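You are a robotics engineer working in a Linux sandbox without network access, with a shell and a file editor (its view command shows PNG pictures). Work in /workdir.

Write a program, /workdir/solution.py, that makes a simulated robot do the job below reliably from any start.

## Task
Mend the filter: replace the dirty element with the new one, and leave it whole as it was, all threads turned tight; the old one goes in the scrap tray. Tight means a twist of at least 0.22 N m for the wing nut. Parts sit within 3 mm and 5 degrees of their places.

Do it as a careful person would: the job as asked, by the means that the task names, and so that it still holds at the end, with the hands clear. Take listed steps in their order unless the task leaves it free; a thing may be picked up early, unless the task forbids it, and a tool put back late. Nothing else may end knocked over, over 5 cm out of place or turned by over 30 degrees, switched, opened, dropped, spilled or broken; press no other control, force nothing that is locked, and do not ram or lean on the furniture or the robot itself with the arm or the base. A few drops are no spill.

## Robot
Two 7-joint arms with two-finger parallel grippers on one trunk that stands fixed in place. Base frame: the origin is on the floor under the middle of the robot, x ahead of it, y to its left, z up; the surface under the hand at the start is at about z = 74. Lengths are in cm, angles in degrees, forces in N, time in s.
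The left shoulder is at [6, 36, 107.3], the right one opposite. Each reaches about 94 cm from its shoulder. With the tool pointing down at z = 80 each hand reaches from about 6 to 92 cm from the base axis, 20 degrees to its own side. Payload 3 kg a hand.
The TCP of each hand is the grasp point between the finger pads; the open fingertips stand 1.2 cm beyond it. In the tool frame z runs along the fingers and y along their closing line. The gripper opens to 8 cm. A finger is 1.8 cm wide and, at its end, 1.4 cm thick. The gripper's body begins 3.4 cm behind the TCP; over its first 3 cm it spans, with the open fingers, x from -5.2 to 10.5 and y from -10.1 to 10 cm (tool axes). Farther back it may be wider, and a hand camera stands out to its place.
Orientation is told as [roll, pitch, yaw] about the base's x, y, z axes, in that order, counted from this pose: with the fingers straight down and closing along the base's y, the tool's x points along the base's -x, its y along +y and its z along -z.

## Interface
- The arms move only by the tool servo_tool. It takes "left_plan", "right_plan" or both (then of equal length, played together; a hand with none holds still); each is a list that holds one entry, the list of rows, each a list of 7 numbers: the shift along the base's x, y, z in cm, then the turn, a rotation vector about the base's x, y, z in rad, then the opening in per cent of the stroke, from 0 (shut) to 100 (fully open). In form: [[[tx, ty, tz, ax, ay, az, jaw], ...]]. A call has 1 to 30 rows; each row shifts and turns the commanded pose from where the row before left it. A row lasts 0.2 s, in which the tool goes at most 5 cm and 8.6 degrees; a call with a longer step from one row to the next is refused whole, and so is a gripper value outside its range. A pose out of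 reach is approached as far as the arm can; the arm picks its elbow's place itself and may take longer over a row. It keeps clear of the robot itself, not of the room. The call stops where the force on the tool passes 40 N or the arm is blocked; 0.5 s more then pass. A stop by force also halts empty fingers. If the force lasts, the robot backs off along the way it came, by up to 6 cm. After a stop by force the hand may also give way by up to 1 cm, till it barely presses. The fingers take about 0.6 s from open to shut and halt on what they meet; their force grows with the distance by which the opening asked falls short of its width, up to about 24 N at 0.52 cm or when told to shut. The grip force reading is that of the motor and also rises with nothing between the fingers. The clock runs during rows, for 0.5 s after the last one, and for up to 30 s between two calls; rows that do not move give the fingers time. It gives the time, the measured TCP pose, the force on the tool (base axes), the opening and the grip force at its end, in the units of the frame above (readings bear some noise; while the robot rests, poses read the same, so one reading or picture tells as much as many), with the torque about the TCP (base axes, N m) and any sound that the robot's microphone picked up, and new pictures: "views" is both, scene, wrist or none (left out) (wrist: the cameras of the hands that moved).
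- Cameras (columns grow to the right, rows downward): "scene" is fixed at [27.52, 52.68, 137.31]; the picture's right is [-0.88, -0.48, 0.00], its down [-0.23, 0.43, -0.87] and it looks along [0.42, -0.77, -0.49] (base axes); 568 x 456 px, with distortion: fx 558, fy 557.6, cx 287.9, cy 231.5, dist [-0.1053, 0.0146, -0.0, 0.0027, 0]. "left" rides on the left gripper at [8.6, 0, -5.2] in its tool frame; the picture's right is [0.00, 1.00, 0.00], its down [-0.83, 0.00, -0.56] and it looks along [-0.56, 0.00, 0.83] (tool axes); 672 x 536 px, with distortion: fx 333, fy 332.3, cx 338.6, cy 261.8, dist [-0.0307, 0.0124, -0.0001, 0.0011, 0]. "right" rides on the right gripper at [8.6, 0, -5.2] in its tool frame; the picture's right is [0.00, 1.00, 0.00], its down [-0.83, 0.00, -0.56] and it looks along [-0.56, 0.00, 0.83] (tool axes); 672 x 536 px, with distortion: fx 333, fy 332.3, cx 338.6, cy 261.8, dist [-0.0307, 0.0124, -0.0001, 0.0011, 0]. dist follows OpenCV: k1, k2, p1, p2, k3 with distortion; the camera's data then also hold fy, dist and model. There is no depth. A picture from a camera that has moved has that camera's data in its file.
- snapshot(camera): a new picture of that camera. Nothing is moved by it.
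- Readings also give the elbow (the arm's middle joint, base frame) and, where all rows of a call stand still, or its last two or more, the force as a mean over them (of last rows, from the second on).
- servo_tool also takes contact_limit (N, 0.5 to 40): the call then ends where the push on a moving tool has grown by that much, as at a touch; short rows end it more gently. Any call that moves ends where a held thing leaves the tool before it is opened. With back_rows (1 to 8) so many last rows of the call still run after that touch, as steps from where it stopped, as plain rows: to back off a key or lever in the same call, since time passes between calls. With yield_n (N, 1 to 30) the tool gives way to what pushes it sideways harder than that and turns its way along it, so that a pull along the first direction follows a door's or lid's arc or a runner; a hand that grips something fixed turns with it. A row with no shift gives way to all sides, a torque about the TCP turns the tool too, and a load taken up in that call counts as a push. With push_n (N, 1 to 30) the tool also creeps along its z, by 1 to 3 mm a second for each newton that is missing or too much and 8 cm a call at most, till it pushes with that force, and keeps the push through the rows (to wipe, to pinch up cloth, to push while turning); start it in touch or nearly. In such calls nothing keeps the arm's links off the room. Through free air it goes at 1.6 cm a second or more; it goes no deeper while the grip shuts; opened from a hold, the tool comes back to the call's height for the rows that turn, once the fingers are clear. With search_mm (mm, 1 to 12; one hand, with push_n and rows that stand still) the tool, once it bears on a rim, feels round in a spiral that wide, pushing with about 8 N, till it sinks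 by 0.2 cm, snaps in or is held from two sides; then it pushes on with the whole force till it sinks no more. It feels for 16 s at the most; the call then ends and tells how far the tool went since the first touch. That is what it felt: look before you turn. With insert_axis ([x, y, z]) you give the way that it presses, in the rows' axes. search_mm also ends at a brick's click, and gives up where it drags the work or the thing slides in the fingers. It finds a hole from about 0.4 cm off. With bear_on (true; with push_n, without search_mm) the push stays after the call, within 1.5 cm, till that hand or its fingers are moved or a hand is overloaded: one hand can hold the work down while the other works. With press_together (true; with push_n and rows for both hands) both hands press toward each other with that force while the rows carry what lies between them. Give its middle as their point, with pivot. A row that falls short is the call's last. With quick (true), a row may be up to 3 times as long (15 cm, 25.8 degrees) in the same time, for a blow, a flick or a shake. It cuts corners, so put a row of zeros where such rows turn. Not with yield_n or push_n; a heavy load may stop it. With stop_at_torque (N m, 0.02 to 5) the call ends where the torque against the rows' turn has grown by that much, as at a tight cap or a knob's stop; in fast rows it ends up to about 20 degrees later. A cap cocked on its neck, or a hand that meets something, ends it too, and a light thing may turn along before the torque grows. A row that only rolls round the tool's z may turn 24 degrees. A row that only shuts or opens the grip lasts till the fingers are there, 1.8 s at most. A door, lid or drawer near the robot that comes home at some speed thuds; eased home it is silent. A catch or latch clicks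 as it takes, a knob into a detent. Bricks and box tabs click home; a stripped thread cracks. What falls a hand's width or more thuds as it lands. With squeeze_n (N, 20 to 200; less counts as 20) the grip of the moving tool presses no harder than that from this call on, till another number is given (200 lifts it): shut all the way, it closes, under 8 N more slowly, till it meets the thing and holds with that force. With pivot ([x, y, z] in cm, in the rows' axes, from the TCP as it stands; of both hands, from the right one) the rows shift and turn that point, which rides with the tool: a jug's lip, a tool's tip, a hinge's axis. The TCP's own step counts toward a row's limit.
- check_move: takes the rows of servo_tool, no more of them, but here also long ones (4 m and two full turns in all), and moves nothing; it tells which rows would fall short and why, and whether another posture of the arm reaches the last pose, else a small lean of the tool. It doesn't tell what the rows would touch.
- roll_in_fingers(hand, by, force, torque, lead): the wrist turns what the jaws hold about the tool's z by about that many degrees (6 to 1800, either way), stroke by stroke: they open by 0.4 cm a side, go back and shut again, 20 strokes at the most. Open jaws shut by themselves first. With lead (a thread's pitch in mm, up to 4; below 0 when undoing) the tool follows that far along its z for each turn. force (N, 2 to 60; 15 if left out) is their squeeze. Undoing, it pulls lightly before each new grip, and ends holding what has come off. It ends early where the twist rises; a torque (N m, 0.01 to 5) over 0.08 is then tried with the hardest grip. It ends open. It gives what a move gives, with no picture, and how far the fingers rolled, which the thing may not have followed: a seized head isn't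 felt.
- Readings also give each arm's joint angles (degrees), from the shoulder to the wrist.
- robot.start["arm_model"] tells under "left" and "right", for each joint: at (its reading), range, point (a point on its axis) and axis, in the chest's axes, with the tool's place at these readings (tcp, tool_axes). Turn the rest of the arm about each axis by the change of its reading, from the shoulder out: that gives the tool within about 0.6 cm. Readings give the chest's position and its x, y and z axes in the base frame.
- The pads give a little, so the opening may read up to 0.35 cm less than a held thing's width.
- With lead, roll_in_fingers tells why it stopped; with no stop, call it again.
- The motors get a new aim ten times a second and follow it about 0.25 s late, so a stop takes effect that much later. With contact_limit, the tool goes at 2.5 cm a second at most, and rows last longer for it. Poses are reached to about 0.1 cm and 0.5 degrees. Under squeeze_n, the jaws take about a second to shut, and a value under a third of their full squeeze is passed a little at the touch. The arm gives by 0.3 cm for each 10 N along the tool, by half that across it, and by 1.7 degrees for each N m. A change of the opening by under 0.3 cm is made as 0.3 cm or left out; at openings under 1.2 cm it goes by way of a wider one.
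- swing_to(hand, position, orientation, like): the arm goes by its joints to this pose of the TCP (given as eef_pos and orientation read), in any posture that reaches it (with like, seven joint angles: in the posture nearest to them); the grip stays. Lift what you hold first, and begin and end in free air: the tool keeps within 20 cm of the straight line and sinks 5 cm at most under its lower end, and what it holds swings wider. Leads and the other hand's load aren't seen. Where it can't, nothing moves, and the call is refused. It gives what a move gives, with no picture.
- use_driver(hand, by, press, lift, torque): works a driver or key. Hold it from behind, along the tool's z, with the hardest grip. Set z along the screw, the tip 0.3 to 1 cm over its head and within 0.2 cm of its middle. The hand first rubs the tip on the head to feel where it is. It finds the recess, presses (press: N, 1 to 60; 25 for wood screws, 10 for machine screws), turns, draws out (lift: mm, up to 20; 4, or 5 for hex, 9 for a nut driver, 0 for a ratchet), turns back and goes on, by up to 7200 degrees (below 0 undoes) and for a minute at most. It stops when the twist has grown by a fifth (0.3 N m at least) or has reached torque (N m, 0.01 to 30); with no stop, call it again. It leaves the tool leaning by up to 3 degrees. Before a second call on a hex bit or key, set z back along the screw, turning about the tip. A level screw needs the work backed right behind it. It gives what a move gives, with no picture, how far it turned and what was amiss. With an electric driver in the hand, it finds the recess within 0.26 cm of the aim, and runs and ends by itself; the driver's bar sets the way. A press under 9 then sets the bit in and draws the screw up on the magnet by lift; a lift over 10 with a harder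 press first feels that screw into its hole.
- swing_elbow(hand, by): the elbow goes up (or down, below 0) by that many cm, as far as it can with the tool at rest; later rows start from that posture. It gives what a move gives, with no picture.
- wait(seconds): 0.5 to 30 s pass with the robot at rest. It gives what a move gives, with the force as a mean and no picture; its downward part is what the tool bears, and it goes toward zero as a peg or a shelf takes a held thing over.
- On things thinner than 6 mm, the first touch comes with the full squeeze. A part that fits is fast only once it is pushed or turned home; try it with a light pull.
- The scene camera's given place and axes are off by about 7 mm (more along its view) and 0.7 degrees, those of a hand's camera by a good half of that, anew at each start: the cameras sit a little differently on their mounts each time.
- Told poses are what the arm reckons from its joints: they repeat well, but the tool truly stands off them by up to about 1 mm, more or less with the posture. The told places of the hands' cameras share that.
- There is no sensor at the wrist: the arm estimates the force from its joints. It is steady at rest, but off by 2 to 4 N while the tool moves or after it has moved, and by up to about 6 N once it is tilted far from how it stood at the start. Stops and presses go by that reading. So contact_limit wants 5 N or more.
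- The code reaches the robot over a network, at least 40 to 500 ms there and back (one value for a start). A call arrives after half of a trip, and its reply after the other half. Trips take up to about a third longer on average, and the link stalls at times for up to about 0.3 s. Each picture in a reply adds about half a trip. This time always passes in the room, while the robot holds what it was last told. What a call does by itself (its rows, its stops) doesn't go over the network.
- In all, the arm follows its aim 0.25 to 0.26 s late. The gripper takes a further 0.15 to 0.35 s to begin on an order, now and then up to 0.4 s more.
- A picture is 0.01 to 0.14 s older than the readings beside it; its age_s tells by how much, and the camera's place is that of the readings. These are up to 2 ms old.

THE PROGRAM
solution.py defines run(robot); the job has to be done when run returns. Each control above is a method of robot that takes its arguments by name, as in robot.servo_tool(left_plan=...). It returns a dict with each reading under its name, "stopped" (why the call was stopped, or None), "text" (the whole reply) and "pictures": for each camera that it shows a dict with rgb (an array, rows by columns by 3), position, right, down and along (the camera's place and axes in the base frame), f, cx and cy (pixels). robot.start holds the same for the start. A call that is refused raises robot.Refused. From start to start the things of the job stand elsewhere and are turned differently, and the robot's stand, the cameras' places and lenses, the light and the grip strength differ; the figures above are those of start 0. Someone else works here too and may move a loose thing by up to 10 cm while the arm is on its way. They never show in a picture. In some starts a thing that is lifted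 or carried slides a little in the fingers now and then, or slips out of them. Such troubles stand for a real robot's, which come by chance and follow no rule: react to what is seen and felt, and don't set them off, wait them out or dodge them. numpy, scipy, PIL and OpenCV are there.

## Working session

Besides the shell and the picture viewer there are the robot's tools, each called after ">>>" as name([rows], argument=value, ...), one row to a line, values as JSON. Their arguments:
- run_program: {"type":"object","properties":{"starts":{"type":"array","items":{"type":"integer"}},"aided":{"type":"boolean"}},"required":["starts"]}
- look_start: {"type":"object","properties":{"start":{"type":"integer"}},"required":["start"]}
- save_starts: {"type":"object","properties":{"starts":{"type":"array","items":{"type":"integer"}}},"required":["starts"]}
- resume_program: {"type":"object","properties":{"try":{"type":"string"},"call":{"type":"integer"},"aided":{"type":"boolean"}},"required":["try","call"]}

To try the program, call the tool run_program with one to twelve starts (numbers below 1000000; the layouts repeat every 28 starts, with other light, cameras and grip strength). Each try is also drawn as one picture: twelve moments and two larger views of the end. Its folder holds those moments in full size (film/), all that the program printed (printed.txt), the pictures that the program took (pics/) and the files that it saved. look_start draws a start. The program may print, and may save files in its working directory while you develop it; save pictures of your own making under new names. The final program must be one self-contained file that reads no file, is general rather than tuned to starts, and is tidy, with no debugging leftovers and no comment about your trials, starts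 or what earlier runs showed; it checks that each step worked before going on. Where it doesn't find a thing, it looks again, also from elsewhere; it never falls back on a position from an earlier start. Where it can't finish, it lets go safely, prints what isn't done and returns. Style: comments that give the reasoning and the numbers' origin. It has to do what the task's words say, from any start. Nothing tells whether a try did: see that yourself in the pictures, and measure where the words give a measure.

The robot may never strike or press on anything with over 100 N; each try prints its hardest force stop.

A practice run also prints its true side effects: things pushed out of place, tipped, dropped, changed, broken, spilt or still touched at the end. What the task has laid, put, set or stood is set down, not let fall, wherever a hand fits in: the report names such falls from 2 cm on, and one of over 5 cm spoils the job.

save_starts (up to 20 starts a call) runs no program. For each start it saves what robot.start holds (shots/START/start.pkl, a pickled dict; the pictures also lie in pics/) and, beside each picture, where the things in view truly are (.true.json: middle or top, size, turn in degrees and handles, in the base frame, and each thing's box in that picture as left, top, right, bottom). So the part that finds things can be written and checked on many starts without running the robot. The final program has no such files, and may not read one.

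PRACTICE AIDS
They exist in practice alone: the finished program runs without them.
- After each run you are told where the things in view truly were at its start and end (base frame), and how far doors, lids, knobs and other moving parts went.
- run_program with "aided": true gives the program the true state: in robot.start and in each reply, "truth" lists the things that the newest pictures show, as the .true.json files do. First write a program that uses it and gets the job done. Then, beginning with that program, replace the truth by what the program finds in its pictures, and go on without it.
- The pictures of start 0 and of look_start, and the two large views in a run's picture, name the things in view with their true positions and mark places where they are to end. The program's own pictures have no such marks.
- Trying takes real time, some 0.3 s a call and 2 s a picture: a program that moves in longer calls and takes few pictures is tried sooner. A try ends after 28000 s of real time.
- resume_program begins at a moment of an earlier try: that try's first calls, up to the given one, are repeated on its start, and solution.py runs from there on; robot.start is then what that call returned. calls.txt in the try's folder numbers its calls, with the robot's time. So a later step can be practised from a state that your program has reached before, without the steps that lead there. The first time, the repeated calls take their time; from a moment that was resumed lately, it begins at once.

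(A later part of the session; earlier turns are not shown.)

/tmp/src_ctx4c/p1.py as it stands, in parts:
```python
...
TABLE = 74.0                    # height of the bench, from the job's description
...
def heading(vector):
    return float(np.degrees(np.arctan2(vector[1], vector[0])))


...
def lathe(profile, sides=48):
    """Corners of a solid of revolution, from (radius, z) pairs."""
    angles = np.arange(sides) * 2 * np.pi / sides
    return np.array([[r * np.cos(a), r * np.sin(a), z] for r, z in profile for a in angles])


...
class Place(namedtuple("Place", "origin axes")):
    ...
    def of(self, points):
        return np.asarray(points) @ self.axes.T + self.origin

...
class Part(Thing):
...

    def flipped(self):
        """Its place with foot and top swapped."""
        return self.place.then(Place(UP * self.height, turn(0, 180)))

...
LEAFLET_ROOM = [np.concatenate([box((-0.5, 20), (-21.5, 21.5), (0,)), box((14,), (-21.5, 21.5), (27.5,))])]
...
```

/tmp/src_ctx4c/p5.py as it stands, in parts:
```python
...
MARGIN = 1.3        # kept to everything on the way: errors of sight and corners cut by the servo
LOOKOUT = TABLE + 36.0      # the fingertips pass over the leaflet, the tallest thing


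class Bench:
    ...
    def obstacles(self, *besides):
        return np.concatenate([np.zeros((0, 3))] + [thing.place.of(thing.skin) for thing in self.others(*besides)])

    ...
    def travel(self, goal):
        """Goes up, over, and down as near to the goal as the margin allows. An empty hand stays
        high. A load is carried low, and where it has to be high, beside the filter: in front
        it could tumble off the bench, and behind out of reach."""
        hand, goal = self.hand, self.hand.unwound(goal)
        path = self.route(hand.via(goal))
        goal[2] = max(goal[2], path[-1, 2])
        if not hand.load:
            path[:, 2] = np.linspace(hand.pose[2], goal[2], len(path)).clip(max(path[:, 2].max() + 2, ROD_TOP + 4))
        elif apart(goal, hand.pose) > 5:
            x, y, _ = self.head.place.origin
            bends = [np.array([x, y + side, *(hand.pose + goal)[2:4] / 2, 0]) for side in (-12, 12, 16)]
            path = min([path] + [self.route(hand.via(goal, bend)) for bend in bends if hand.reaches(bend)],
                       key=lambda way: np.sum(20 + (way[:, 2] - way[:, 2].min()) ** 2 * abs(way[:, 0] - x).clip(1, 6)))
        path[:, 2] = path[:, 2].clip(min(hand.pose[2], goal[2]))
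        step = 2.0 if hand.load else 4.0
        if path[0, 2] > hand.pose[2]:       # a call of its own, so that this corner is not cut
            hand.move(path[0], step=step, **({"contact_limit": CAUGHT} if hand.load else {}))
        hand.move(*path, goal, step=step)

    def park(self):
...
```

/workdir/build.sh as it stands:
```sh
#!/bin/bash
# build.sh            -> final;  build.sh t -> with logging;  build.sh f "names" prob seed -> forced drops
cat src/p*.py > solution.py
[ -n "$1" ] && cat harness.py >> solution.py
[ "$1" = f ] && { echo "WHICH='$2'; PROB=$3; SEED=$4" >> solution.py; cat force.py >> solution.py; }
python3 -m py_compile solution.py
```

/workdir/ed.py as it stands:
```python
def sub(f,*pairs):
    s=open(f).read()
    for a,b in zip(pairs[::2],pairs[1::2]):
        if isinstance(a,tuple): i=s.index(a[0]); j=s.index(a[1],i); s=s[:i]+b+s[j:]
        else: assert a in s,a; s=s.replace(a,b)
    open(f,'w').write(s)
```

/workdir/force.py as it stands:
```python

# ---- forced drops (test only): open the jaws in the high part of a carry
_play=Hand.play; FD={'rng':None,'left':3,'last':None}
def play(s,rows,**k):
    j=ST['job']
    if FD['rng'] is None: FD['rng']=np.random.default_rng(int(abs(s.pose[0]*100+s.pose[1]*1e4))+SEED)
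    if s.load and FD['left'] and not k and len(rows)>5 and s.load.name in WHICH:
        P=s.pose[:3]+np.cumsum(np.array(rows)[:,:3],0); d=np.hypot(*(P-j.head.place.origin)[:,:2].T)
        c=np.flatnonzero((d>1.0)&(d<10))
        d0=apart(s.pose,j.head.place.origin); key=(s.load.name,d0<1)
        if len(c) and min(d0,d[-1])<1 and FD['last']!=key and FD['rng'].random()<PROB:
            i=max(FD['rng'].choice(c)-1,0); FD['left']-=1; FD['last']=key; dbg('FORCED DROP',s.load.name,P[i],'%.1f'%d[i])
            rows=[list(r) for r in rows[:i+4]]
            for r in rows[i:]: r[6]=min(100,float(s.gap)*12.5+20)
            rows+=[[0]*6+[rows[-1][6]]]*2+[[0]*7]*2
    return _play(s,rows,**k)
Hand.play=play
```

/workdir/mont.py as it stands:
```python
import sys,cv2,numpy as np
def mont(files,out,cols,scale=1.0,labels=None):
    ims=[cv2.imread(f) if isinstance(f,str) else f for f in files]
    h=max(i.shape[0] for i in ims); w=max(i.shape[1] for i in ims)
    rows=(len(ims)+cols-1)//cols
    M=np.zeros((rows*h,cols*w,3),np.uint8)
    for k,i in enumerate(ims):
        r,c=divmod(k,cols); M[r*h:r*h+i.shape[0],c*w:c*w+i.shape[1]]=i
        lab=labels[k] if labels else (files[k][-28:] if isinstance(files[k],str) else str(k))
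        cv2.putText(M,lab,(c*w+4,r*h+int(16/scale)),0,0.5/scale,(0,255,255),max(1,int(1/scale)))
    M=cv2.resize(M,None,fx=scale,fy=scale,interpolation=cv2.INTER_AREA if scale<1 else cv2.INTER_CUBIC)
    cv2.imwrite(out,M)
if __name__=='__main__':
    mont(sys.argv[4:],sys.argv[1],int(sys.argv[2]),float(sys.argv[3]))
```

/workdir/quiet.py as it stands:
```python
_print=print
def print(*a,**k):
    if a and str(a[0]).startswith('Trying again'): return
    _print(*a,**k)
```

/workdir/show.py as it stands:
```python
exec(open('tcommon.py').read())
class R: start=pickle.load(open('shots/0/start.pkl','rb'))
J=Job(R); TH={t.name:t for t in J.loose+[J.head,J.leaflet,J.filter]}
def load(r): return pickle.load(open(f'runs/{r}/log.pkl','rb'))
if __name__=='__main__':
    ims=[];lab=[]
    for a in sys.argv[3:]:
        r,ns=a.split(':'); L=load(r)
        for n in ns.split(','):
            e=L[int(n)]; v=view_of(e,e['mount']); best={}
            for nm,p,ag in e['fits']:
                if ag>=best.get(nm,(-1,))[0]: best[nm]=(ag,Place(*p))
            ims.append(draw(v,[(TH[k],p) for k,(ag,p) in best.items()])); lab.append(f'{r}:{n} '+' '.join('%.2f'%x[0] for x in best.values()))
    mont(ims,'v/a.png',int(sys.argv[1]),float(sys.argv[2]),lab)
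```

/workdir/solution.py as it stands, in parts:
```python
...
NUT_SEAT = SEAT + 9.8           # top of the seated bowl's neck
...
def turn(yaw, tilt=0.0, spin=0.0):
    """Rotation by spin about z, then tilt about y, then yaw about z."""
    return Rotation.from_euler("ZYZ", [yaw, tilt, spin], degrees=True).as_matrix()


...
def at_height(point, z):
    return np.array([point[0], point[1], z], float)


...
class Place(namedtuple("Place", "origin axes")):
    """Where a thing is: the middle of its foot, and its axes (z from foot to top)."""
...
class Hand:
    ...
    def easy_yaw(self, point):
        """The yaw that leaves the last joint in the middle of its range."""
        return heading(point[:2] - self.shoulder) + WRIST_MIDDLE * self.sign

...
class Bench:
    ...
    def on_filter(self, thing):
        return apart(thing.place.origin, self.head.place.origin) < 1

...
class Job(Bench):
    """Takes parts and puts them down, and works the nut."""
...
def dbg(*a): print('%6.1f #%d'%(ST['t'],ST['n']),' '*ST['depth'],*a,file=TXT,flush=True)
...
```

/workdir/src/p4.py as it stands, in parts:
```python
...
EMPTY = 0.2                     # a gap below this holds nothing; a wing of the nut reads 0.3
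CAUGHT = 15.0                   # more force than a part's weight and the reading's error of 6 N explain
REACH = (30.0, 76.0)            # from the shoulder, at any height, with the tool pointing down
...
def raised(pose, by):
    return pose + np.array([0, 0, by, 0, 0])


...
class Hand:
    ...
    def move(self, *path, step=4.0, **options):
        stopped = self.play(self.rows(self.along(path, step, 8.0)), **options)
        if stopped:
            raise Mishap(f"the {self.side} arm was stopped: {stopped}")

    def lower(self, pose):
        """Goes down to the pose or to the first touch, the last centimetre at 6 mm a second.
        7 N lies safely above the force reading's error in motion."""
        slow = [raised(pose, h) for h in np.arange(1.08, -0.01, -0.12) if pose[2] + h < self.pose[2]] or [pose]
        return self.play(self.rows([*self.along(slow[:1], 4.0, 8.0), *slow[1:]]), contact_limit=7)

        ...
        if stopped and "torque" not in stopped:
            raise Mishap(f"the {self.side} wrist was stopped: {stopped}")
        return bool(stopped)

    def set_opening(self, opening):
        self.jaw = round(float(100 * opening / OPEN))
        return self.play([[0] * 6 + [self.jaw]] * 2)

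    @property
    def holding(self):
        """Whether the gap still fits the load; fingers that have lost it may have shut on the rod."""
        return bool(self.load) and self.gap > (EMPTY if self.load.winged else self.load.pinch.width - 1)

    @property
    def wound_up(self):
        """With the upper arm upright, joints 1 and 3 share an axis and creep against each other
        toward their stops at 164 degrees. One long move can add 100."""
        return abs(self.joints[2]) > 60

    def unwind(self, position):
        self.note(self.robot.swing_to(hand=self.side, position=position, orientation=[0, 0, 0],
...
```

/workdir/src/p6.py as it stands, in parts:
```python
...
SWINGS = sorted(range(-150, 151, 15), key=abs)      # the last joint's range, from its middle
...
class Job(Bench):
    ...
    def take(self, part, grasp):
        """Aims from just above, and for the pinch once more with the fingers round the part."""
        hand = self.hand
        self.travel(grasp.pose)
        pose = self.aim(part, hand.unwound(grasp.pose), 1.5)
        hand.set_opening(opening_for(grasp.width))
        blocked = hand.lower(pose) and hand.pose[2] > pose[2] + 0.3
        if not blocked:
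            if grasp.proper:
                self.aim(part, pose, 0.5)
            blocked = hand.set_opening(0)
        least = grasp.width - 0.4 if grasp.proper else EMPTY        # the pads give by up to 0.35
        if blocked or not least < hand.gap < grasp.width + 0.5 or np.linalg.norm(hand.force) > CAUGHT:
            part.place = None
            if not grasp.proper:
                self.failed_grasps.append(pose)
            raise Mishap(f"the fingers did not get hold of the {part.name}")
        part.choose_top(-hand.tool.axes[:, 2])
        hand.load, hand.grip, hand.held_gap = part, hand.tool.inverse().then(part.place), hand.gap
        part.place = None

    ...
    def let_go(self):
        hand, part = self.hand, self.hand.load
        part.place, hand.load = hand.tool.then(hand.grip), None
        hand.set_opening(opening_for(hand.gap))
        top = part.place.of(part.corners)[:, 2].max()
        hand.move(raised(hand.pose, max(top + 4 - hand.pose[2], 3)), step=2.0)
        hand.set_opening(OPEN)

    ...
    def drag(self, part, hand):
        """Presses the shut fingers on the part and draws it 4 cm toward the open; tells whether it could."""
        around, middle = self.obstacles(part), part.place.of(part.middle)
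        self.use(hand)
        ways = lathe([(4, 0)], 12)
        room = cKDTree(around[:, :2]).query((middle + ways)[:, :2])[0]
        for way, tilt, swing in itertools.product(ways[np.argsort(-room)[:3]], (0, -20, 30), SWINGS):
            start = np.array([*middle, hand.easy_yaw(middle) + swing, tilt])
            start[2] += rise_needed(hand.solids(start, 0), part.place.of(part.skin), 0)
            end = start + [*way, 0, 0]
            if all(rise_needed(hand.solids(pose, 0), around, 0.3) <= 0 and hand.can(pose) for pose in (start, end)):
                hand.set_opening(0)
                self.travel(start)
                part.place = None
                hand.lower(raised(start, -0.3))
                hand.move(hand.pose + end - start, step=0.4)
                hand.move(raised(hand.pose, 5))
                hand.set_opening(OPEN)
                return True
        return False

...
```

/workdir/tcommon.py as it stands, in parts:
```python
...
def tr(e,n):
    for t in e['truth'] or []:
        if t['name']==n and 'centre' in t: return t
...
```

View /workdir/v/a.png

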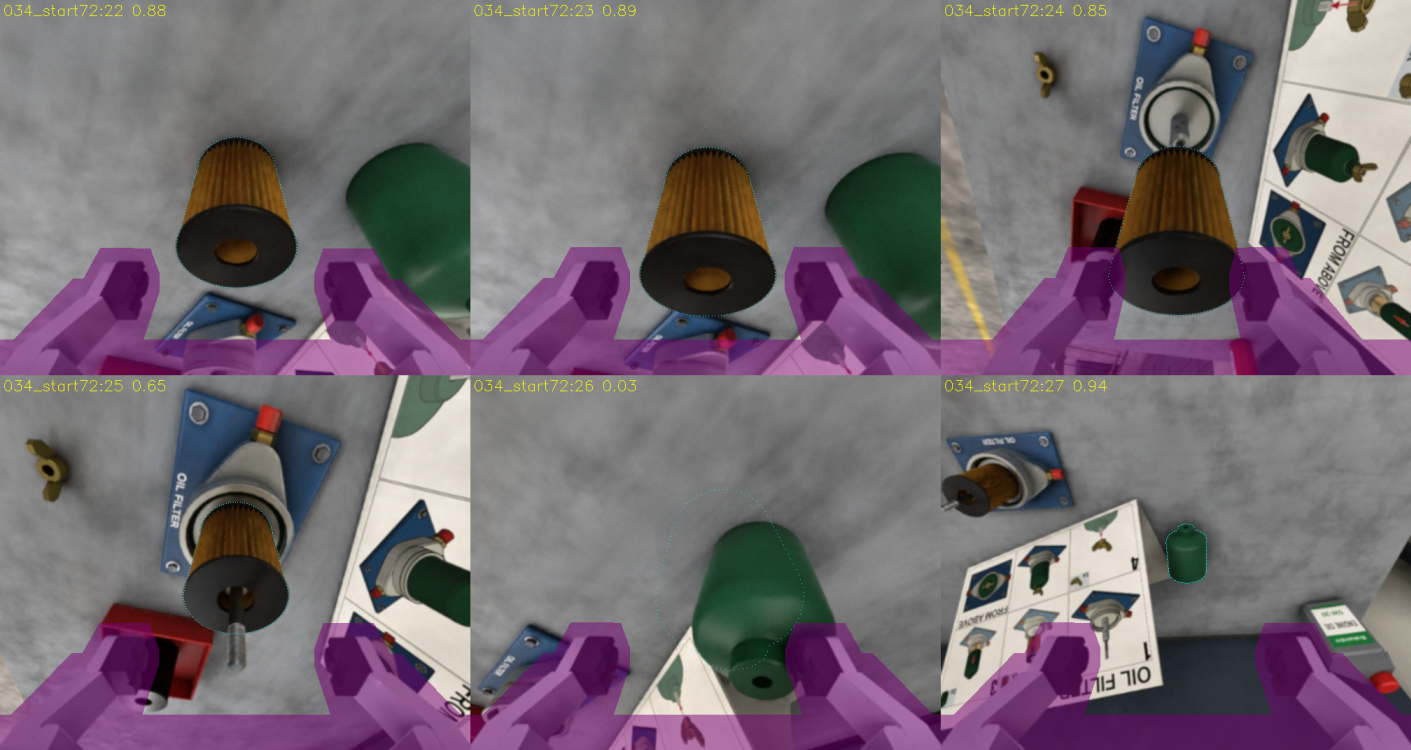

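```bash
cd /workdir && python3 - <<'EOF'
from tcommon import *
L=pickle.load(open('runs/034_start72/log.pkl','rb'))
for i in (22,23,26,27):
    t=tr(L[i],'filter bowl'); print(i,L[i]['p'],t and {k:t[k] for k in ('centre','foot_top_z','tilt','yaw')})
EOF
sed -n 155,168p runs/034_start72/calls.txt | cut -c1-260; grep -h "is not where it was\|has moved" runs/0[12]*/dbg.txt runs/03*/dbg.txt | grep -v "dirty\|tray" | cut -c1-150 | head -30
```

```text
22 [50.91 27.96 83.28] {'centre': [62.1, 33.1, 78.9], 'foot_top_z': [74.0, 83.8], 'tilt': 0, 'yaw': -57.0}
23 [50.86 27.95 81.77] {'centre': [62.1, 33.1, 78.9], 'foot_top_z': [74.0, 83.8], 'tilt': 0, 'yaw': -57.0}
26 [62.05 33.07 84.59] {'centre': [66.1, 34.1, 79.7], 'foot_top_z': [73.8, 85.6], 'tilt': 16, 'yaw': -62.0}
27 [ 62.02  33.04 110.  ] {'centre': [76.8, 33.9, 77.8], 'foot_top_z': [73.6, 82.0], 'tilt': 90, 'yaw': -90.0}
155 258.6 s servo_tool
156 259.6 s servo_tool
157 260.6 s servo_tool
158 260.6 s snapshot
159 260.8 s check_move
160 261.8 s servo_tool
161 264.4 s servo_tool
162 264.4 s snapshot
163 267.1 s wait
164 268.1 s servo_tool
165 269.3 s servo_tool
166 270.2 s servo_tool
167 272.2 s servo_tool
168 272.2 s snapshot
 261.5 #144     EXC confirm the new element is not where it was pic 22 ag 0.01 [ 53.69  17.23  83.45 -73.9    0.2 ] 7.93
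 247.5 #164     EXC confirm the bowl is not where it was pic 26 ag 0.00 [ 69.13 -29.1   85.01  52.3   -0.2 ] 8.0
 353.4 #201    EXC confirm the wing nut is not where it was pic 33 ag 0.00 [ 52.     5.04  95.43 -79.     0.2 ] 8.01
 384.3 #244     EXC confirm the wing nut is not where it was pic 45 ag 0.14 [  76.26   46.     75.55 -129.83  -20.  ] 7.2
 431.7 #272     EXC confirm the wing nut is not where it was pic 53 ag 0.14 [  76.41   46.17   75.54 -133.6   -20.3 ] 7.2
 484.3 #305     EXC confirm the wing nut is not where it was pic 60 ag 0.22 [  76.19   45.76   77.58 -144.17  -20.2 ] 8.0
 349.3 #183    EXC take the new element has moved pic 33 ag 0.48 [ 62.21  17.16  76.83 -91.2  -30.2 ] 8.01
 247.7 #143     EXC confirm the new element is not where it was pic 22 ag 0.01 [ 41.19  15.32  83.07 -73.5    0.2 ] 7.87
 205.4 #122   EXC confirm the wing nut is not where it was pic 20 ag 0.00 [ 52.05  15.89 100.09  48.1   -0.1 ] 7.98
 322.3 #163   EXC confirm the wing nut is not where it was pic 29 ag 0.00 [ 79.   -14.98 100.01  15.9    0.2 ] 7.98
 429.1 #215   EXC confirm the wing nut is not where it was pic 44 ag 0.00 [ 79.16 -15.54  99.96  15.4    0.  ] 8.01
 476.0 #236   EXC confirm the new element is not where it was pic 53 ag 0.00 [ 54.79   2.2  100.03  38.    -0.3 ] 8.01
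 393.1 #186     EXC confirm the wing nut is not where it was pic 34 ag 0.00 [ 49.95  15.41  76.43 -76.2    0.1 ] 7.98
 300.1 #161     EXC confirm the wing nut is not where it was pic 27 ag 0.00 [57.1 32.9 76.5 31.9  0.2] 8.0
 207.6 #124     EXC confirm the wing nut is not where it was pic 20 ag 0.03 [56.89 37.87 81.05  1.89 54.5 ] 8.0
 283.7 #170   EXC confirm the wing nut is not where it was pic 34 ag 0.00 [58.47 37.57 99.98  1.9   0.2 ] 7.97
 234.9 #128     EXC confirm the wing nut is not where it was pic 21 ag 0.00 [ 56.08 -10.15  76.44 158.2   -0.2 ] 7.96
 261.4 #141     EXC confirm the new element is not where it was pic 22 ag 0.00 [ 60.59  30.08  83.49 -48.9    0.4 ] 8.0
 630.1 #388     EXC confirm the bowl is not where it was pic 73 ag 0.00 [67.16  8.13 84.24 86.1   0.1 ] 8.01
 228.6 #127   EXC confirm the wing nut is not where it was pic 22 ag 0.14 [ 61.91  35.02 100.01  -0.5    0.1 ] 8.01
 640.3 #381   EXC confirm the wing nut is not where it was pic 77 ag 0.00 [62.08 33.46 99.95 -2.6  -0.2 ] 7.96
 279.3 #172   EXC confirm the new element is not where it was pic 32 ag 0.00 [ 68.66  28.54 100.05  -7.1    0.1 ] 7.97
 822.2 #438     EXC confirm the wing nut is not where it was pic 86 ag 0.00 [ 57.09  22.95  76.54 -63.6   -0.1 ] 7.96
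 234.7 #132     EXC confirm the wing nut is not where it was pic 22 ag 0.02 [  41.     -0.16   75.57 -170.4     0.2 ] 4.17
 339.2 #200   EXC confirm the new element is not where it was pic 40 ag 0.01 [ 53.5   18.19 100.03 -20.9    0.  ] 7.98
 405.0 #239     EXC confirm the bowl is not where it was pic 50 ag 0.01 [ 54.22  27.64  85.88 -38.65  15.3 ] 7.98
 452.2 #234     EXC confirm the bowl is not where it was pic 50 ag 0.01 [ 62.05  23.02  84.45 -57.9   -0.3 ] 7.95
 717.5 #432     EXC confirm the new element is not where it was pic 85 ag 0.00 [45.03 10.96 82.95 98.3  -0.1 ] 8.0
 327.6 #196     EXC confirm the new element is not where it was pic 39 ag 0.00 [54.23 18.31 83.14 85.8   0.2 ] 7.94
 412.6 #216     EXC confirm the new element is not where it was pic 44 ag 0.00 [ 41.04  15.46  82.99 -73.9    0.1 ] 7.96
```

```bash
cd /workdir && cat > e_.py <<'EOF'
from ed import sub
sub('src/p1.py',
'''    def flipped(self):''','''    @property
    def top(self):
        return self.place.of(self.corners)[:, 2].max()

    def flipped(self):''')
sub('src/p5.py',
'''LOOKOUT = TABLE + 36.0      # the fingertips pass over the leaflet, the tallest thing
''','''HOVER = 1.2 + MARGIN        # with the TCP so far over a thing, the fingertips keep the margin
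LOOKOUT = TABLE + 36.0      # the fingertips pass over the leaflet, the tallest thing
''',
'''        hand.move(*path, goal, step=step)
''','''        feel = 0 if hand.load else max(TABLE + self.bowl.height + HOVER - goal[2], 0)
        hand.move(*path, raised(goal, feel), step=step)
        if feel:                            # someone may have put a loose part under the hand
            hand.move(goal, contact_limit=TOUCH)
''')
sub('src/p4.py',
'''CAUGHT = 15.0''','''TOUCH = 7.0                     # safely above the force reading's error in motion, 4 N
CAUGHT = 15.0''',
'''        """Goes down to the pose or to the first touch, the last centimetre at 6 mm a second.
        7 N lies safely above the force reading's error in motion."""
''','''        """Goes down to the pose or to the first touch, the last centimetre at 6 mm a second."""
''','contact_limit=7','contact_limit=TOUCH')
sub('src/p6.py',
'''        """Aims from just above, and for the pinch once more with the fingers round the part."""
        hand = self.hand
        self.travel(grasp.pose)
''','''        """Aims from over the part's top, as someone may have moved it under a finger, and for
        the pinch once more with the fingers round it."""
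        hand = self.hand
        self.travel(raised(grasp.pose, max(part.top + HOVER - grasp.pose[2], 0)))
''',
'''        top = part.place.of(part.corners)[:, 2].max()
        hand.move(raised(hand.pose, max(top + 4''','''        hand.move(raised(hand.pose, max(part.top + 4''',
'''hand.move(hand.pose + end - start, step=0.4)''','''hand.move(hand.pose + end - start, step=0.4, push_n=TOUCH)''')
EOF
python3 e_.py; grep -n "push_n" src/*.py; grep -h -A1 "it sank" runs/02[4-9]*/dbg.txt | cut -c1-300 | head -4
```

```text
src/p6.py:237:                hand.play([[0] * 6 + [hand.jaw]] * 2, push_n=6, search_mm=3)
src/p6.py:305:                self.stroke(-1, push_n=5)
src/p6.py:346:                hand.move(hand.pose + end - start, step=0.4, push_n=TOUCH)
 537.0 #268   !! servo_tool the right tool went since the first touch: [-0.04, -0.09, -0.01] | stopped in row 2 (right hand): it sank and bears again, or is held from two sides; the commanded pose is now the measured one
 539.2 #269    >lower touch [66.93  0.09 88.19 75.4  -0.2 ] over aim 0.47 F [ 2.  -0.2 -0.4]
--
 573.2 #312   !! servo_tool the left tool went since the first touch: [-0.15, 0.04, -0.02] | stopped in row 2 (left hand): it sank and bears again, or is held from two sides; the commanded pose is now the measured one
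```

```bash
cd /workdir && tail -16 runs/031_start60/solution.py | cut -c1-260; grep -n "calibrate" runs/034_start72/dbg.txt | cut -c1-200
```

```text
    return r
Hand.roll=roll
_init=Job.__init__
def init(s,r): ST['job']=s; _init(s,r)
Job.__init__=init
_run=run
def run(robot):
    t=time.process_time()
    try: _run(Spy(robot))
    except Exception: print(traceback.format_exc()[-900:])
    finally: pickle.dump(LOG,open('log.pkl','wb')); print('t',ST['t'],'pics',len(LOG),'j3',ST['j3'],'cpu %.0f'%(time.process_time()-t))
def _run(robot):
    j=Job(robot); j.head.place=Place(np.array([67,-10,74.]),np.eye(3)); j.bowl.place=Place(np.array([67,-10,78.4]),np.eye(3)); j.tray.place=Place(np.array([62,-33,74.]),np.eye(3))
    j.hand.mount=MOUNT
    j.inspect(j.nut,np.array([63.8,-33.8,75.5])); print(j.nut.place)
MOUNT=np.array([-0.1529052226415575, -0.23193828025767538, 0.4296150675341841, -0.0024380191360372887, -0.006372848434845201, 0.0001424654963099729])
9:  19.0 #13   >calibrate right [61.97  5.02 88.2 ] ag 0.62 mount [-0.29 -0.13 -0.14] ERR [-0.03  0.02  0.  ] true tilt 0 yaw -90.0
13:  39.7 #23   >calibrate left [61.95  5.02 88.2 ] ag 0.62 mount [ 0.06 -0.3   0.17] ERR [-0.05  0.02  0.  ] true tilt 0 yaw -90.0
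```

```bash
cd /workdir && cat > mkresume.py <<'EOF'
# python3 mkresume.py run pic step  -> appends a resume stub to solution.py (test only)
import pickle,sys,numpy as np
L=pickle.load(open(f'runs/{sys.argv[1]}/log.pkl','rb')); n=int(sys.argv[2]); e=L[n]
known={k:(v[0].tolist(),v[1].tolist()) for k,v in e['known'].items()}
mounts={x['cam']:x['mount'].tolist() for x in L[:n+1]}
open('solution.py','a').write(f'''
def survey(s):
    K={known}; M={mounts}
    for t in s.loose+[s.head,s.leaflet]:
        if t.name in K: t.place=Place(*map(np.array,K[t.name]))
    for h in s.hands:
        h.mount=np.array(M[h.side]); h.rod=at_height(s.head.place.origin,NUT_SEAT)
        if h.side=={e['cam']!r}: s.hand=h
Job.survey=survey; _steps=Job.steps; Job.steps=lambda s:_steps(s)[{sys.argv[3]}:]
''')
EOF
./build.sh t && python3 mkresume.py 034_start72 33 4 && python3 -m py_compile solution.py
```

```text
(no output)
```

>>> resume_program(try="034_start72", call=183, aided=true)

```text
start 72: the program ran to its end; ended at 352 s after 27 calls; force stops 0; side effects: none; picture: runs/035_start72/film.png
truly, at the start (base frame, cm): new element middle [50.9, 28.0, 77.6], turned 75.0 degrees; filter bowl middle [62.0, 5.0, 83.3], turned -90.0 degrees; wing nut middle [62.0, 5.0, 89.4], turned -90.0 degrees; scrap tray top [57.0, -18.0, 74.4], turned -90.0 degrees; scrap tray middle [57.0, -18.0, 75.7], turned -90.0 degrees
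truly, at the end (base frame, cm): new element middle [62.0, 5.0, 82.0], turned 61.0 degrees; filter bowl middle [77.7, 31.6, 77.8], turned -88.0 degrees; wing nut middle [46.1, 5.0, 75.2], turned -82.0 degrees; dirty element middle [57.0, -18.0, 78.0], turned -101.0 degrees; scrap tray top [57.0, -18.0, 74.4], turned -90.0 degrees
Stopped, as no hand can get at the bowl. Not done: put the bowl on; screw the wing nut on tight; see that the dirty element is still in the tray.
t 352.2 pics 4 j3 50.0 cpu 9
```

```bash
cd /workdir && cut -c1-250 runs/035_start72/dbg.txt; python3 - <<'EOF'
exec(open('show.py').read().split("if __name__")[0])
L=load('034_start72'); e=L[33]
for k,v in e['known'].items(): TH[k].place=Place(*v); print(k,v[0],round(heading(v[1][:,0])))
print(J.leaflet.place.of(LEAFLET_ROOM[0]))
p=J.bowl; m=p.place.of(p.middle); ways=lathe([(4,0)],12)
print(m,cKDTree(J.obstacles(p)[:,:2]).query((m+ways)[:,:2])[0])
EOF
python3 show.py 2 0.8 035_start72:0,3
```

```text
   0.0 #0  fetch bowl
   0.0 #0   make_room bowl
   0.0 #0    drag bowl
 311.6 #6      >lower touch [ 77.23  33.98  82.9  -61.4  -20.1 ] over aim 0.34 F [ 0.6 -0.4 -0.2]
 322.2 #12   search bowl [0] [0.9  0.9  0.59 0.59] [82.86 31.66 77.12] tilt 88.6 hx -88 hz -178 ERR [ 0.26 -0.09  0.74] true tilt 90 yaw -88.0
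 322.2 #12   inspect bowl
 334.2 #20    search bowl [1, 2, 3] [0.5 0.5 0.5 0.5 0.5] [82.58 31.71 77.76] tilt 89.3 hx -88 hz -178 ERR [-0.01 -0.05  1.38] true tilt 90 yaw -88.0
 334.2 #20   make_room bowl
 334.2 #20    drag bowl
 334.2 #20    drag bowl
 344.0 #22    EXC make_room no hand can get at the bowl pic 3 ag 0.50 [ 40.04 -57.91 110.    -0.1   -0.  ] 7.99
 344.0 #22  recover
wing nut [46.08  5.06 74.  ] 97
bowl [81.69 33.93 77.7 ] -90
dirty element [ 56.96 -18.02  74.4 ] -34
new element [61.95  5.02 78.36] -5
scrap tray [ 56.9  -18.04  74.  ] 0
filter head [61.95  5.02 74.  ] 0
leaflet [74.36  5.46 74.  ] 18
[[ 80.71 -15.09  74.  ]
 [ 67.07  25.69  74.  ]
 [100.15  -8.59  74.  ]
 [ 86.51  32.19  74.  ]
 [ 94.46 -10.49 101.5 ]
 [ 80.82  30.29 101.5 ]]
[77.18 33.95 77.77] [3.36 5.43 7.28 8.42 8.55 7.62 5.89 3.83 1.98 0.83 0.71 1.63]
```

View /workdir/v/a.png

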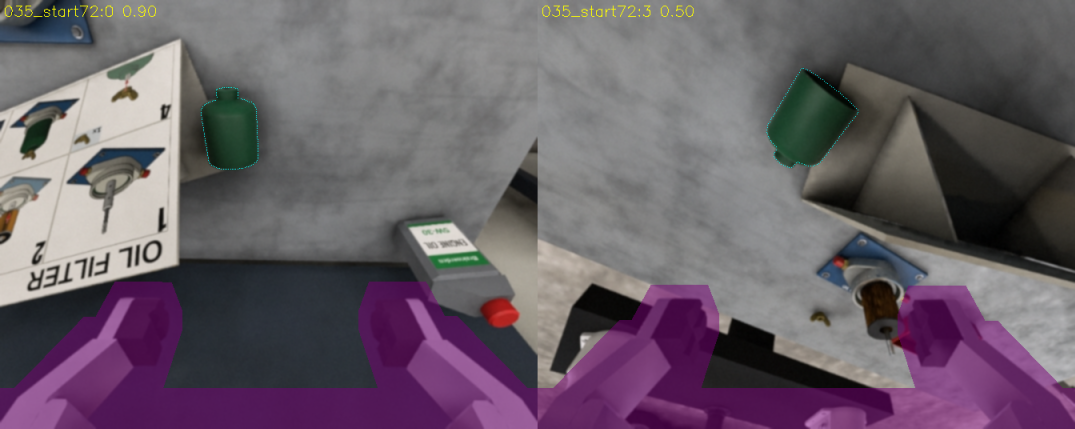

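```bash
cd /workdir && cat > e_.py <<'EOF'
from ed import sub
sub('src/p6.py',
'''        """Presses the shut fingers on the part and draws it 4 cm toward the open; tells whether it could."""
''','''        """Presses the shut fingers on the part and draws them 4 cm toward the open; tells whether it
        could. A part that rolls follows half as far, so the stroke begins a centimetre behind its top."""
''',
'start = np.array([*middle, hand','start = np.array([*middle - way / 4, hand',
'push_n=TOUCH)','push_n=5, insert_axis=[0, 0, -1])')
EOF
python3 e_.py; ./build.sh t && python3 mkresume.py 034_start72 33 4 && python3 -m py_compile solution.py
```

```text
(no output)
```

>>> resume_program(try="034_start72", call=183, aided=true)

```text
start 72: the program ran to its end; ended at 309 s after 6 calls; force stops 0; side effects: none; picture: runs/036_start72/film.png
truly, at the start (base frame, cm): new element middle [50.9, 28.0, 77.6], turned 75.0 degrees; filter bowl middle [62.0, 5.0, 83.3], turned -90.0 degrees; wing nut middle [62.0, 5.0, 89.4], turned -90.0 degrees; scrap tray top [57.0, -18.0, 74.4], turned -90.0 degrees; scrap tray middle [57.0, -18.0, 75.7], turned -90.0 degrees
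truly, at the end (base frame, cm): new element middle [62.0, 5.0, 82.0], turned 61.0 degrees; filter bowl middle [76.8, 33.9, 77.8], turned -90.0 degrees; dirty element middle [57.0, -18.0, 78.0], turned -101.0 degrees; scrap tray top [57.0, -18.0, 74.4], turned -90.0 degrees
Stopped, as no hand can get at the bowl. Not done: put the bowl on; screw the wing nut on tight; see that the dirty element is still in the tray.
t 309.4 pics 0 j3 37.6 cpu 5
```

```bash
cd /workdir && cat > e_.py <<'EOF'
from ed import sub
sub('src/p6.py',
('''        ways = lathe([(4, 0)], 12)''','''            start[2] += rise'''),
'''        axes = turn(heading(part.place.axes[:, 2]))
        ways = lathe([(4, 0)], 12) @ axes.T
        room = cKDTree(around[:, :2]).query((middle + ways)[:, :2])[0]
        for way, tilt, swing in itertools.product(ways[np.argsort(-room)[:6]], (0, -20, 30), SWINGS):
            start = np.array([*middle - way @ axes[:, 1] / 4 * axes[:, 1], hand.easy_yaw(middle) + swing, tilt])
''',
'''so the stroke begins a centimetre behind its top''','''so the stroke begins a quarter behind its top''')
EOF
python3 e_.py; ./build.sh t && python3 mkresume.py 034_start72 33 4 && python3 -m py_compile solution.py
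```

```text
(no output)
```

>>> resume_program(try="034_start72", call=183, aided=true)

```text
start 72: the program ran to its end; ended at 622 s after 171 calls; force stops 0; side effects: none; picture: runs/037_start72/film.png
truly, at the start (base frame, cm): new element middle [50.9, 28.0, 77.6], turned 75.0 degrees; filter bowl middle [62.0, 5.0, 83.3], turned -90.0 degrees; wing nut middle [62.0, 5.0, 89.4], turned -90.0 degrees; scrap tray top [57.0, -18.0, 74.4], turned -90.0 degrees; scrap tray middle [57.0, -18.0, 75.7], turned -90.0 degrees
truly, at the end (base frame, cm): filter bowl middle [62.0, 5.1, 83.3], turned 159.0 degrees; dirty element middle [57.0, -18.0, 78.0], turned -101.0 degrees; scrap tray top [57.0, -18.0, 74.4], turned -90.0 degrees
t 622.4 pics 24 j3 51.5 cpu 15
```

```bash
cd /workdir && cut -c1-170 runs/037_start72/dbg.txt | head -24; tail -4 runs/037_start72/dbg.txt | cut -c1-170; cp -r src /tmp/src_ctx5a
```

```text
   0.0 #0  fetch bowl
   0.0 #0   make_room bowl
   0.0 #0    drag bowl
 312.5 #6      >lower touch [ 77.18  33.95  82.89 -61.47 -19.9 ] over aim 0.33 F [0.  0.6 0.6]
 321.9 #12   search bowl [0] [0.92 0.9  0.67 0.62] [82.42 34.49 77.45] tilt 90.1 hx -89 hz -179 ERR [ 0.13 -0.    0.37] true tilt 90 yaw -89.0
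 321.9 #12   inspect bowl
 334.4 #20    search bowl [1, 2, 3] [0.71 0.71 0.62 0.4  0.39] [82.22 34.47 77.78] tilt 89.7 hx -89 hz -179 ERR [-0.08 -0.02  0.7 ] true tilt 90 yaw -89.0
 334.4 #20   make_room bowl
 334.4 #20    drag bowl
 351.4 #25      >lower free [ 77.74  33.84  82.92 -76.37 -20.  ] over aim 0.22 F [-1.3  0.7  3.7]
 361.3 #31   search bowl [4] [0.91 0.91 0.68 0.63] [79.38 35.5  76.44] tilt 83.9 hx -89 hz -179 ERR [ 0.21  0.1  -0.42] true tilt 90 yaw -89.0
 361.3 #31   inspect bowl
 374.0 #39    search bowl [5, 6, 7] [0.78 0.77 0.75 0.62 0.45] [79.11 35.35 77.89] tilt 90.3 hx -89 hz -179 ERR [-0.09 -0.02  0.97] true tilt 90 yaw -89.0
 374.0 #40   take bowl Grasp(pose=array([ 69.31,  35.22,  77.93,   0.72, -30.  ]), width=2.95, proper=False)
 383.2 #44     >confirm bowl pic 8 ag 0.96 [79.23 35.41 77.8 ] tilt 90.3 hx -89 hz -179 ERR [0.03 0.02 0.89] true tilt 90 yaw -89.0
 390.0 #47     >lower free [ 69.42  35.19  77.83   1.1  -30.  ] over aim -0.02 F [-0.1 -2.1 -1.2]
 391.4 #48    >take left gap 2.95 [ 69.42  35.2   77.82   1.1  -30.  ] F [-0.7 -2.  -1.3]
 391.4 #48   set_down
 391.4 #49     >choose_setting (array([57.95, 23.02, 74.  ]), -104.0235094792196, 0)
 405.9 #55     >lower touch [  57.99   22.98   83.81 -103.93   60.4 ] over aim 0.80 F [ 0.7  0.9 -0.6]
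 409.7 #59     >confirm bowl pic 10 ag 0.88 [57.85 23.04 74.  ] tilt 0.0 hx -173 hz 123 ERR [-0.05 -0.06 -0.  ] true tilt 0 yaw 180.0
 409.7 #60   take bowl Grasp(pose=array([ 57.85,  23.04,  83.7 , -53.39,   0.  ]), width=2.95, proper=True)
 415.6 #64     >confirm bowl pic 11 ag 0.80 [57.89 23.04 74.  ] tilt 0.0 hx -176 hz -169 ERR [-0.01 -0.06 -0.  ] true tilt 0 yaw 180.0
 420.9 #67     >lower free [ 57.89  23.01  83.69 -53.6   -0.1 ] over aim -0.01 F [ 0.7  1.  -1.9]
 608.3 #162   roll -5 [  62.      5.05   89.73 -139.6    -0.1 ] F [-0.6  0.9 -2.4] Tz 1.1 1.86
 612.3 #166   >confirm wing nut pic 21 ag 0.81 [61.95  5.02 88.16] tilt 0.3 hx 79 hz -160 ERR [-0.06  0.02 -0.05] true tilt 0 yaw -101.0
 615.6 #168   >confirm dirty element pic 22 ag 0.88 [ 56.96 -18.    74.4 ] tilt 0.0 hx -33 hz -22 ERR [-0.04  0.   -0.  ] true tilt 0 yaw -101.0
 616.5 #170   >confirm scrap tray pic 23 ag 0.65 [ 56.97 -18.    74.  ] tilt 0.0 hx -0 hz -37 ERR [-0.03 -0.   -0.  ] true tilt 0 yaw -90.0
```

```bash
cd /workdir && cat > force3.py <<'EOF'

# ---- test only: believed places are shifted, as if the things had been moved
F3={'done':set(),'rng':None}
def nudge(s,t,lo,hi):
    if F3['rng'] is None: F3['rng']=np.random.default_rng(int(abs(s.head.place.origin[0]*1000)))
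    if t.name in F3['done'] or not t.place or s.on_filter(t): return
    F3['done'].add(t.name); tree=cKDTree(s.obstacles(t)[:,:2])
    for _ in range(30):
        d=turn(F3['rng'].uniform(0,360))[:,0]*F3['rng'].uniform(lo,hi); p=Place(t.place.origin+d,t.place.axes)
        if tree.query(p.of(t.skin)[:,:2])[0].min()>3: t.place=p; dbg('FORCED shift',t.name,d); return
_pick=Job.pick
def pick3(s,part,hands): nudge(s,part,1.5,6); return _pick(s,part,hands)
Job.pick=pick3
_scrap=Job.scrap
def scrap3(s): nudge(s,s.tray,2,10); return _scrap(s)
Job.scrap=scrap3
EOF
./build.sh t && cat force3.py quiet.py >> solution.py && python3 -m py_compile solution.py
```

```text
(no output)
```

>>> run_program(starts=[72,74,75,76,77,78,79,80], aided=true)

```text
start 72: the program ran to its end; ended at 721 s after 423 calls; force stops 0; side effects: none; picture: runs/038_start72/film.png
truly, at the start (base frame, cm): new element middle [50.9, 28.0, 77.6], turned 75.0 degrees; filter bowl middle [62.0, 5.0, 83.3], turned -90.0 degrees; wing nut middle [62.0, 5.0, 89.4], turned -90.0 degrees; scrap tray top [57.0, -18.0, 74.4], turned -90.0 degrees; scrap tray middle [57.0, -18.0, 75.7], turned -90.0 degrees
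truly, at the end (base frame, cm): filter bowl middle [62.0, 5.1, 83.3], turned -94.0 degrees; dirty element middle [57.1, -18.1, 78.0], turned -101.0 degrees; scrap tray top [57.0, -18.0, 74.4], turned -90.0 degrees
t 721.1 pics 83 j3 126.1 cpu 28

start 74: the program ran to its end; ended at 713 s after 354 calls; force stops 0; side effects: none; picture: runs/038_start74/film.png
truly, at the start (base frame, cm): new element middle [41.1, 15.4, 77.6], turned 84.0 degrees; filter bowl middle [57.0, 5.0, 83.3], turned -90.0 degrees; wing nut middle [57.0, 5.0, 89.4], turned -90.0 degrees; scrap tray top [52.0, -18.0, 74.4], turned -90.0 degrees; scrap tray middle [52.0, -18.0, 75.7], turned -90.0 degrees
truly, at the end (base frame, cm): filter bowl middle [57.0, 5.0, 83.3], turned -90.0 degrees; wing nut middle [57.0, 5.0, 89.4], turned -101.0 degrees; dirty element middle [50.8, -18.1, 78.0], turned -107.0 degrees; scrap tray top [52.0, -18.0, 74.4], turned -90.0 degrees
t 712.9 pics 65 j3 125.4 cpu 20

start 75: the program ran to its end; ended at 877 s after 433 calls; force stops 0; side effects: none; picture: runs/038_start75/film.png
truly, at the start (base frame, cm): new element middle [69.5, 19.3, 77.6], turned -131.0 degrees; filter bowl middle [62.0, 0.0, 83.3], turned -90.0 degrees; wing nut middle [62.0, 0.0, 89.4], turned -90.0 degrees; scrap tray top [57.0, -23.0, 74.4], turned -90.0 degrees; scrap tray middle [57.0, -23.0, 75.7], turned -90.0 degrees
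truly, at the end (base frame, cm): filter bowl middle [62.0, 0.0, 83.3], turned -89.0 degrees; wing nut middle [62.0, 0.0, 89.4], turned -125.0 degrees; dirty element middle [57.0, -23.1, 78.0], turned -120.0 degrees; scrap tray top [57.0, -23.0, 74.4], turned -90.0 degrees
t 876.4 pics 86 j3 126.2 cpu 25

start 76: the program ran to its end; ended at 592 s after 328 calls; force stops 0; side effects: none; picture: runs/038_start76/film.png
truly, at the start (base frame, cm): new element middle [65.6, 12.0, 77.6], turned -152.0 degrees; filter bowl middle [57.0, -5.0, 83.3], turned -90.0 degrees; wing nut middle [57.0, -5.0, 89.4], turned -90.0 degrees; scrap tray top [52.0, -28.0, 74.4], turned -90.0 degrees; scrap tray middle [52.0, -28.0, 75.7], turned -90.0 degrees
truly, at the end (base frame, cm): filter bowl middle [57.1, -4.9, 83.3], turned -96.0 degrees; wing nut middle [57.0, -5.0, 89.4], turned -111.0 degrees; dirty element middle [52.0, -26.8, 78.0], turned -109.0 degrees; scrap tray top [52.0, -28.0, 74.4], turned -90.0 degrees
t 591.7 pics 55 j3 126.1 cpu 17

start 77: the program ran to its end; ended at 709 s after 336 calls; force stops 0; side effects: none; picture: runs/038_start77/film.png
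truly, at the start (base frame, cm): new element middle [66.1, 34.0, 77.6], turned -101.0 degrees; filter bowl middle [67.0, 10.0, 83.3], turned -90.0 degrees; wing nut middle [67.0, 10.0, 89.4], turned -90.0 degrees; scrap tray top [62.0, -13.0, 74.4], turned -90.0 degrees; scrap tray middle [62.0, -13.0, 75.7], turned -90.0 degrees
truly, at the end (base frame, cm): filter bowl middle [67.0, 10.0, 83.3], turned -81.0 degrees; wing nut middle [67.0, 10.0, 89.4], turned -90.0 degrees; dirty element middle [60.4, -13.0, 78.0], turned -103.0 degrees; scrap tray top [62.0, -13.0, 74.4], turned -90.0 degrees
t 708.7 pics 60 j3 37.4 cpu 18

start 78: the program ran to its end; ended at 691 s after 426 calls; force stops 0; side effects: none; picture: runs/038_start78/film.png
truly, at the start (base frame, cm): new element middle [55.8, 32.7, 77.6], turned -172.0 degrees; filter bowl middle [67.0, 5.0, 83.3], turned -90.0 degrees; wing nut middle [67.0, 5.0, 89.4], turned -90.0 degrees; scrap tray top [62.0, -18.0, 74.4], turned -90.0 degrees; scrap tray middle [62.0, -18.0, 75.7], turned -90.0 degrees
truly, at the end (base frame, cm): new element middle [67.0, 5.0, 82.0], turned 163.0 degrees; filter bowl middle [67.1, 5.0, 83.3], turned -87.0 degrees; wing nut middle [67.0, 5.0, 89.4], turned -127.0 degrees; dirty element middle [62.0, -18.0, 78.0], turned -98.0 degrees; scrap tray top [62.0, -18.0, 74.4], turned -90.0 degrees
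t 691.0 pics 86 j3 125.8 cpu 24

start 79: the program ran to its end; ended at 838 s after 497 calls; force stops 0; side effects: none; picture: runs/038_start79/film.png
truly, at the start (base frame, cm): new element middle [58.7, 26.4, 77.6], turned -63.0 degrees; filter bowl middle [62.0, 10.0, 83.3], turned -90.0 degrees; wing nut middle [62.0, 10.0, 89.4], turned -90.0 degrees; scrap tray top [57.0, -13.0, 74.4], turned -90.0 degrees; scrap tray middle [57.0, -13.0, 75.7], turned -90.0 degrees
truly, at the end (base frame, cm): filter bowl middle [62.0, 10.0, 83.3], turned -105.0 degrees; dirty element middle [57.0, -13.1, 78.0], turned -122.0 degrees; scrap tray top [57.0, -13.0, 74.4], turned -90.0 degrees
t 837.5 pics 103 j3 127.0 cpu 33

start 80: the program ran to its end; ended at 593 s after 375 calls; force stops 0; side effects: of nut on the floor; picture: runs/038_start80/film.png
truly, at the start (base frame, cm): new element middle [60.4, 26.3, 77.6], turned -104.0 degrees; filter bowl middle [62.0, 0.0, 83.3], turned -90.0 degrees; wing nut middle [62.0, 0.0, 89.4], turned -90.0 degrees; scrap tray top [57.0, -23.0, 74.4], turned -90.0 degrees; scrap tray middle [57.0, -23.0, 75.7], turned -90.0 degrees
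truly, at the end (base frame, cm): filter bowl middle [62.1, 0.1, 83.3], turned -88.0 degrees; wing nut middle [104.4, -139.6, 0.9], turned -124.0 degrees; dirty element middle [57.0, -22.9, 78.0], turned -139.0 degrees; scrap tray top [57.0, -23.0, 74.4], turned -90.0 degrees
Stopped, as the wing nut is not in sight. Not done: screw the wing nut on tight; see that the dirty element is still in the tray.
t 593.4 pics 87 j3 126.5 cpu 29
```

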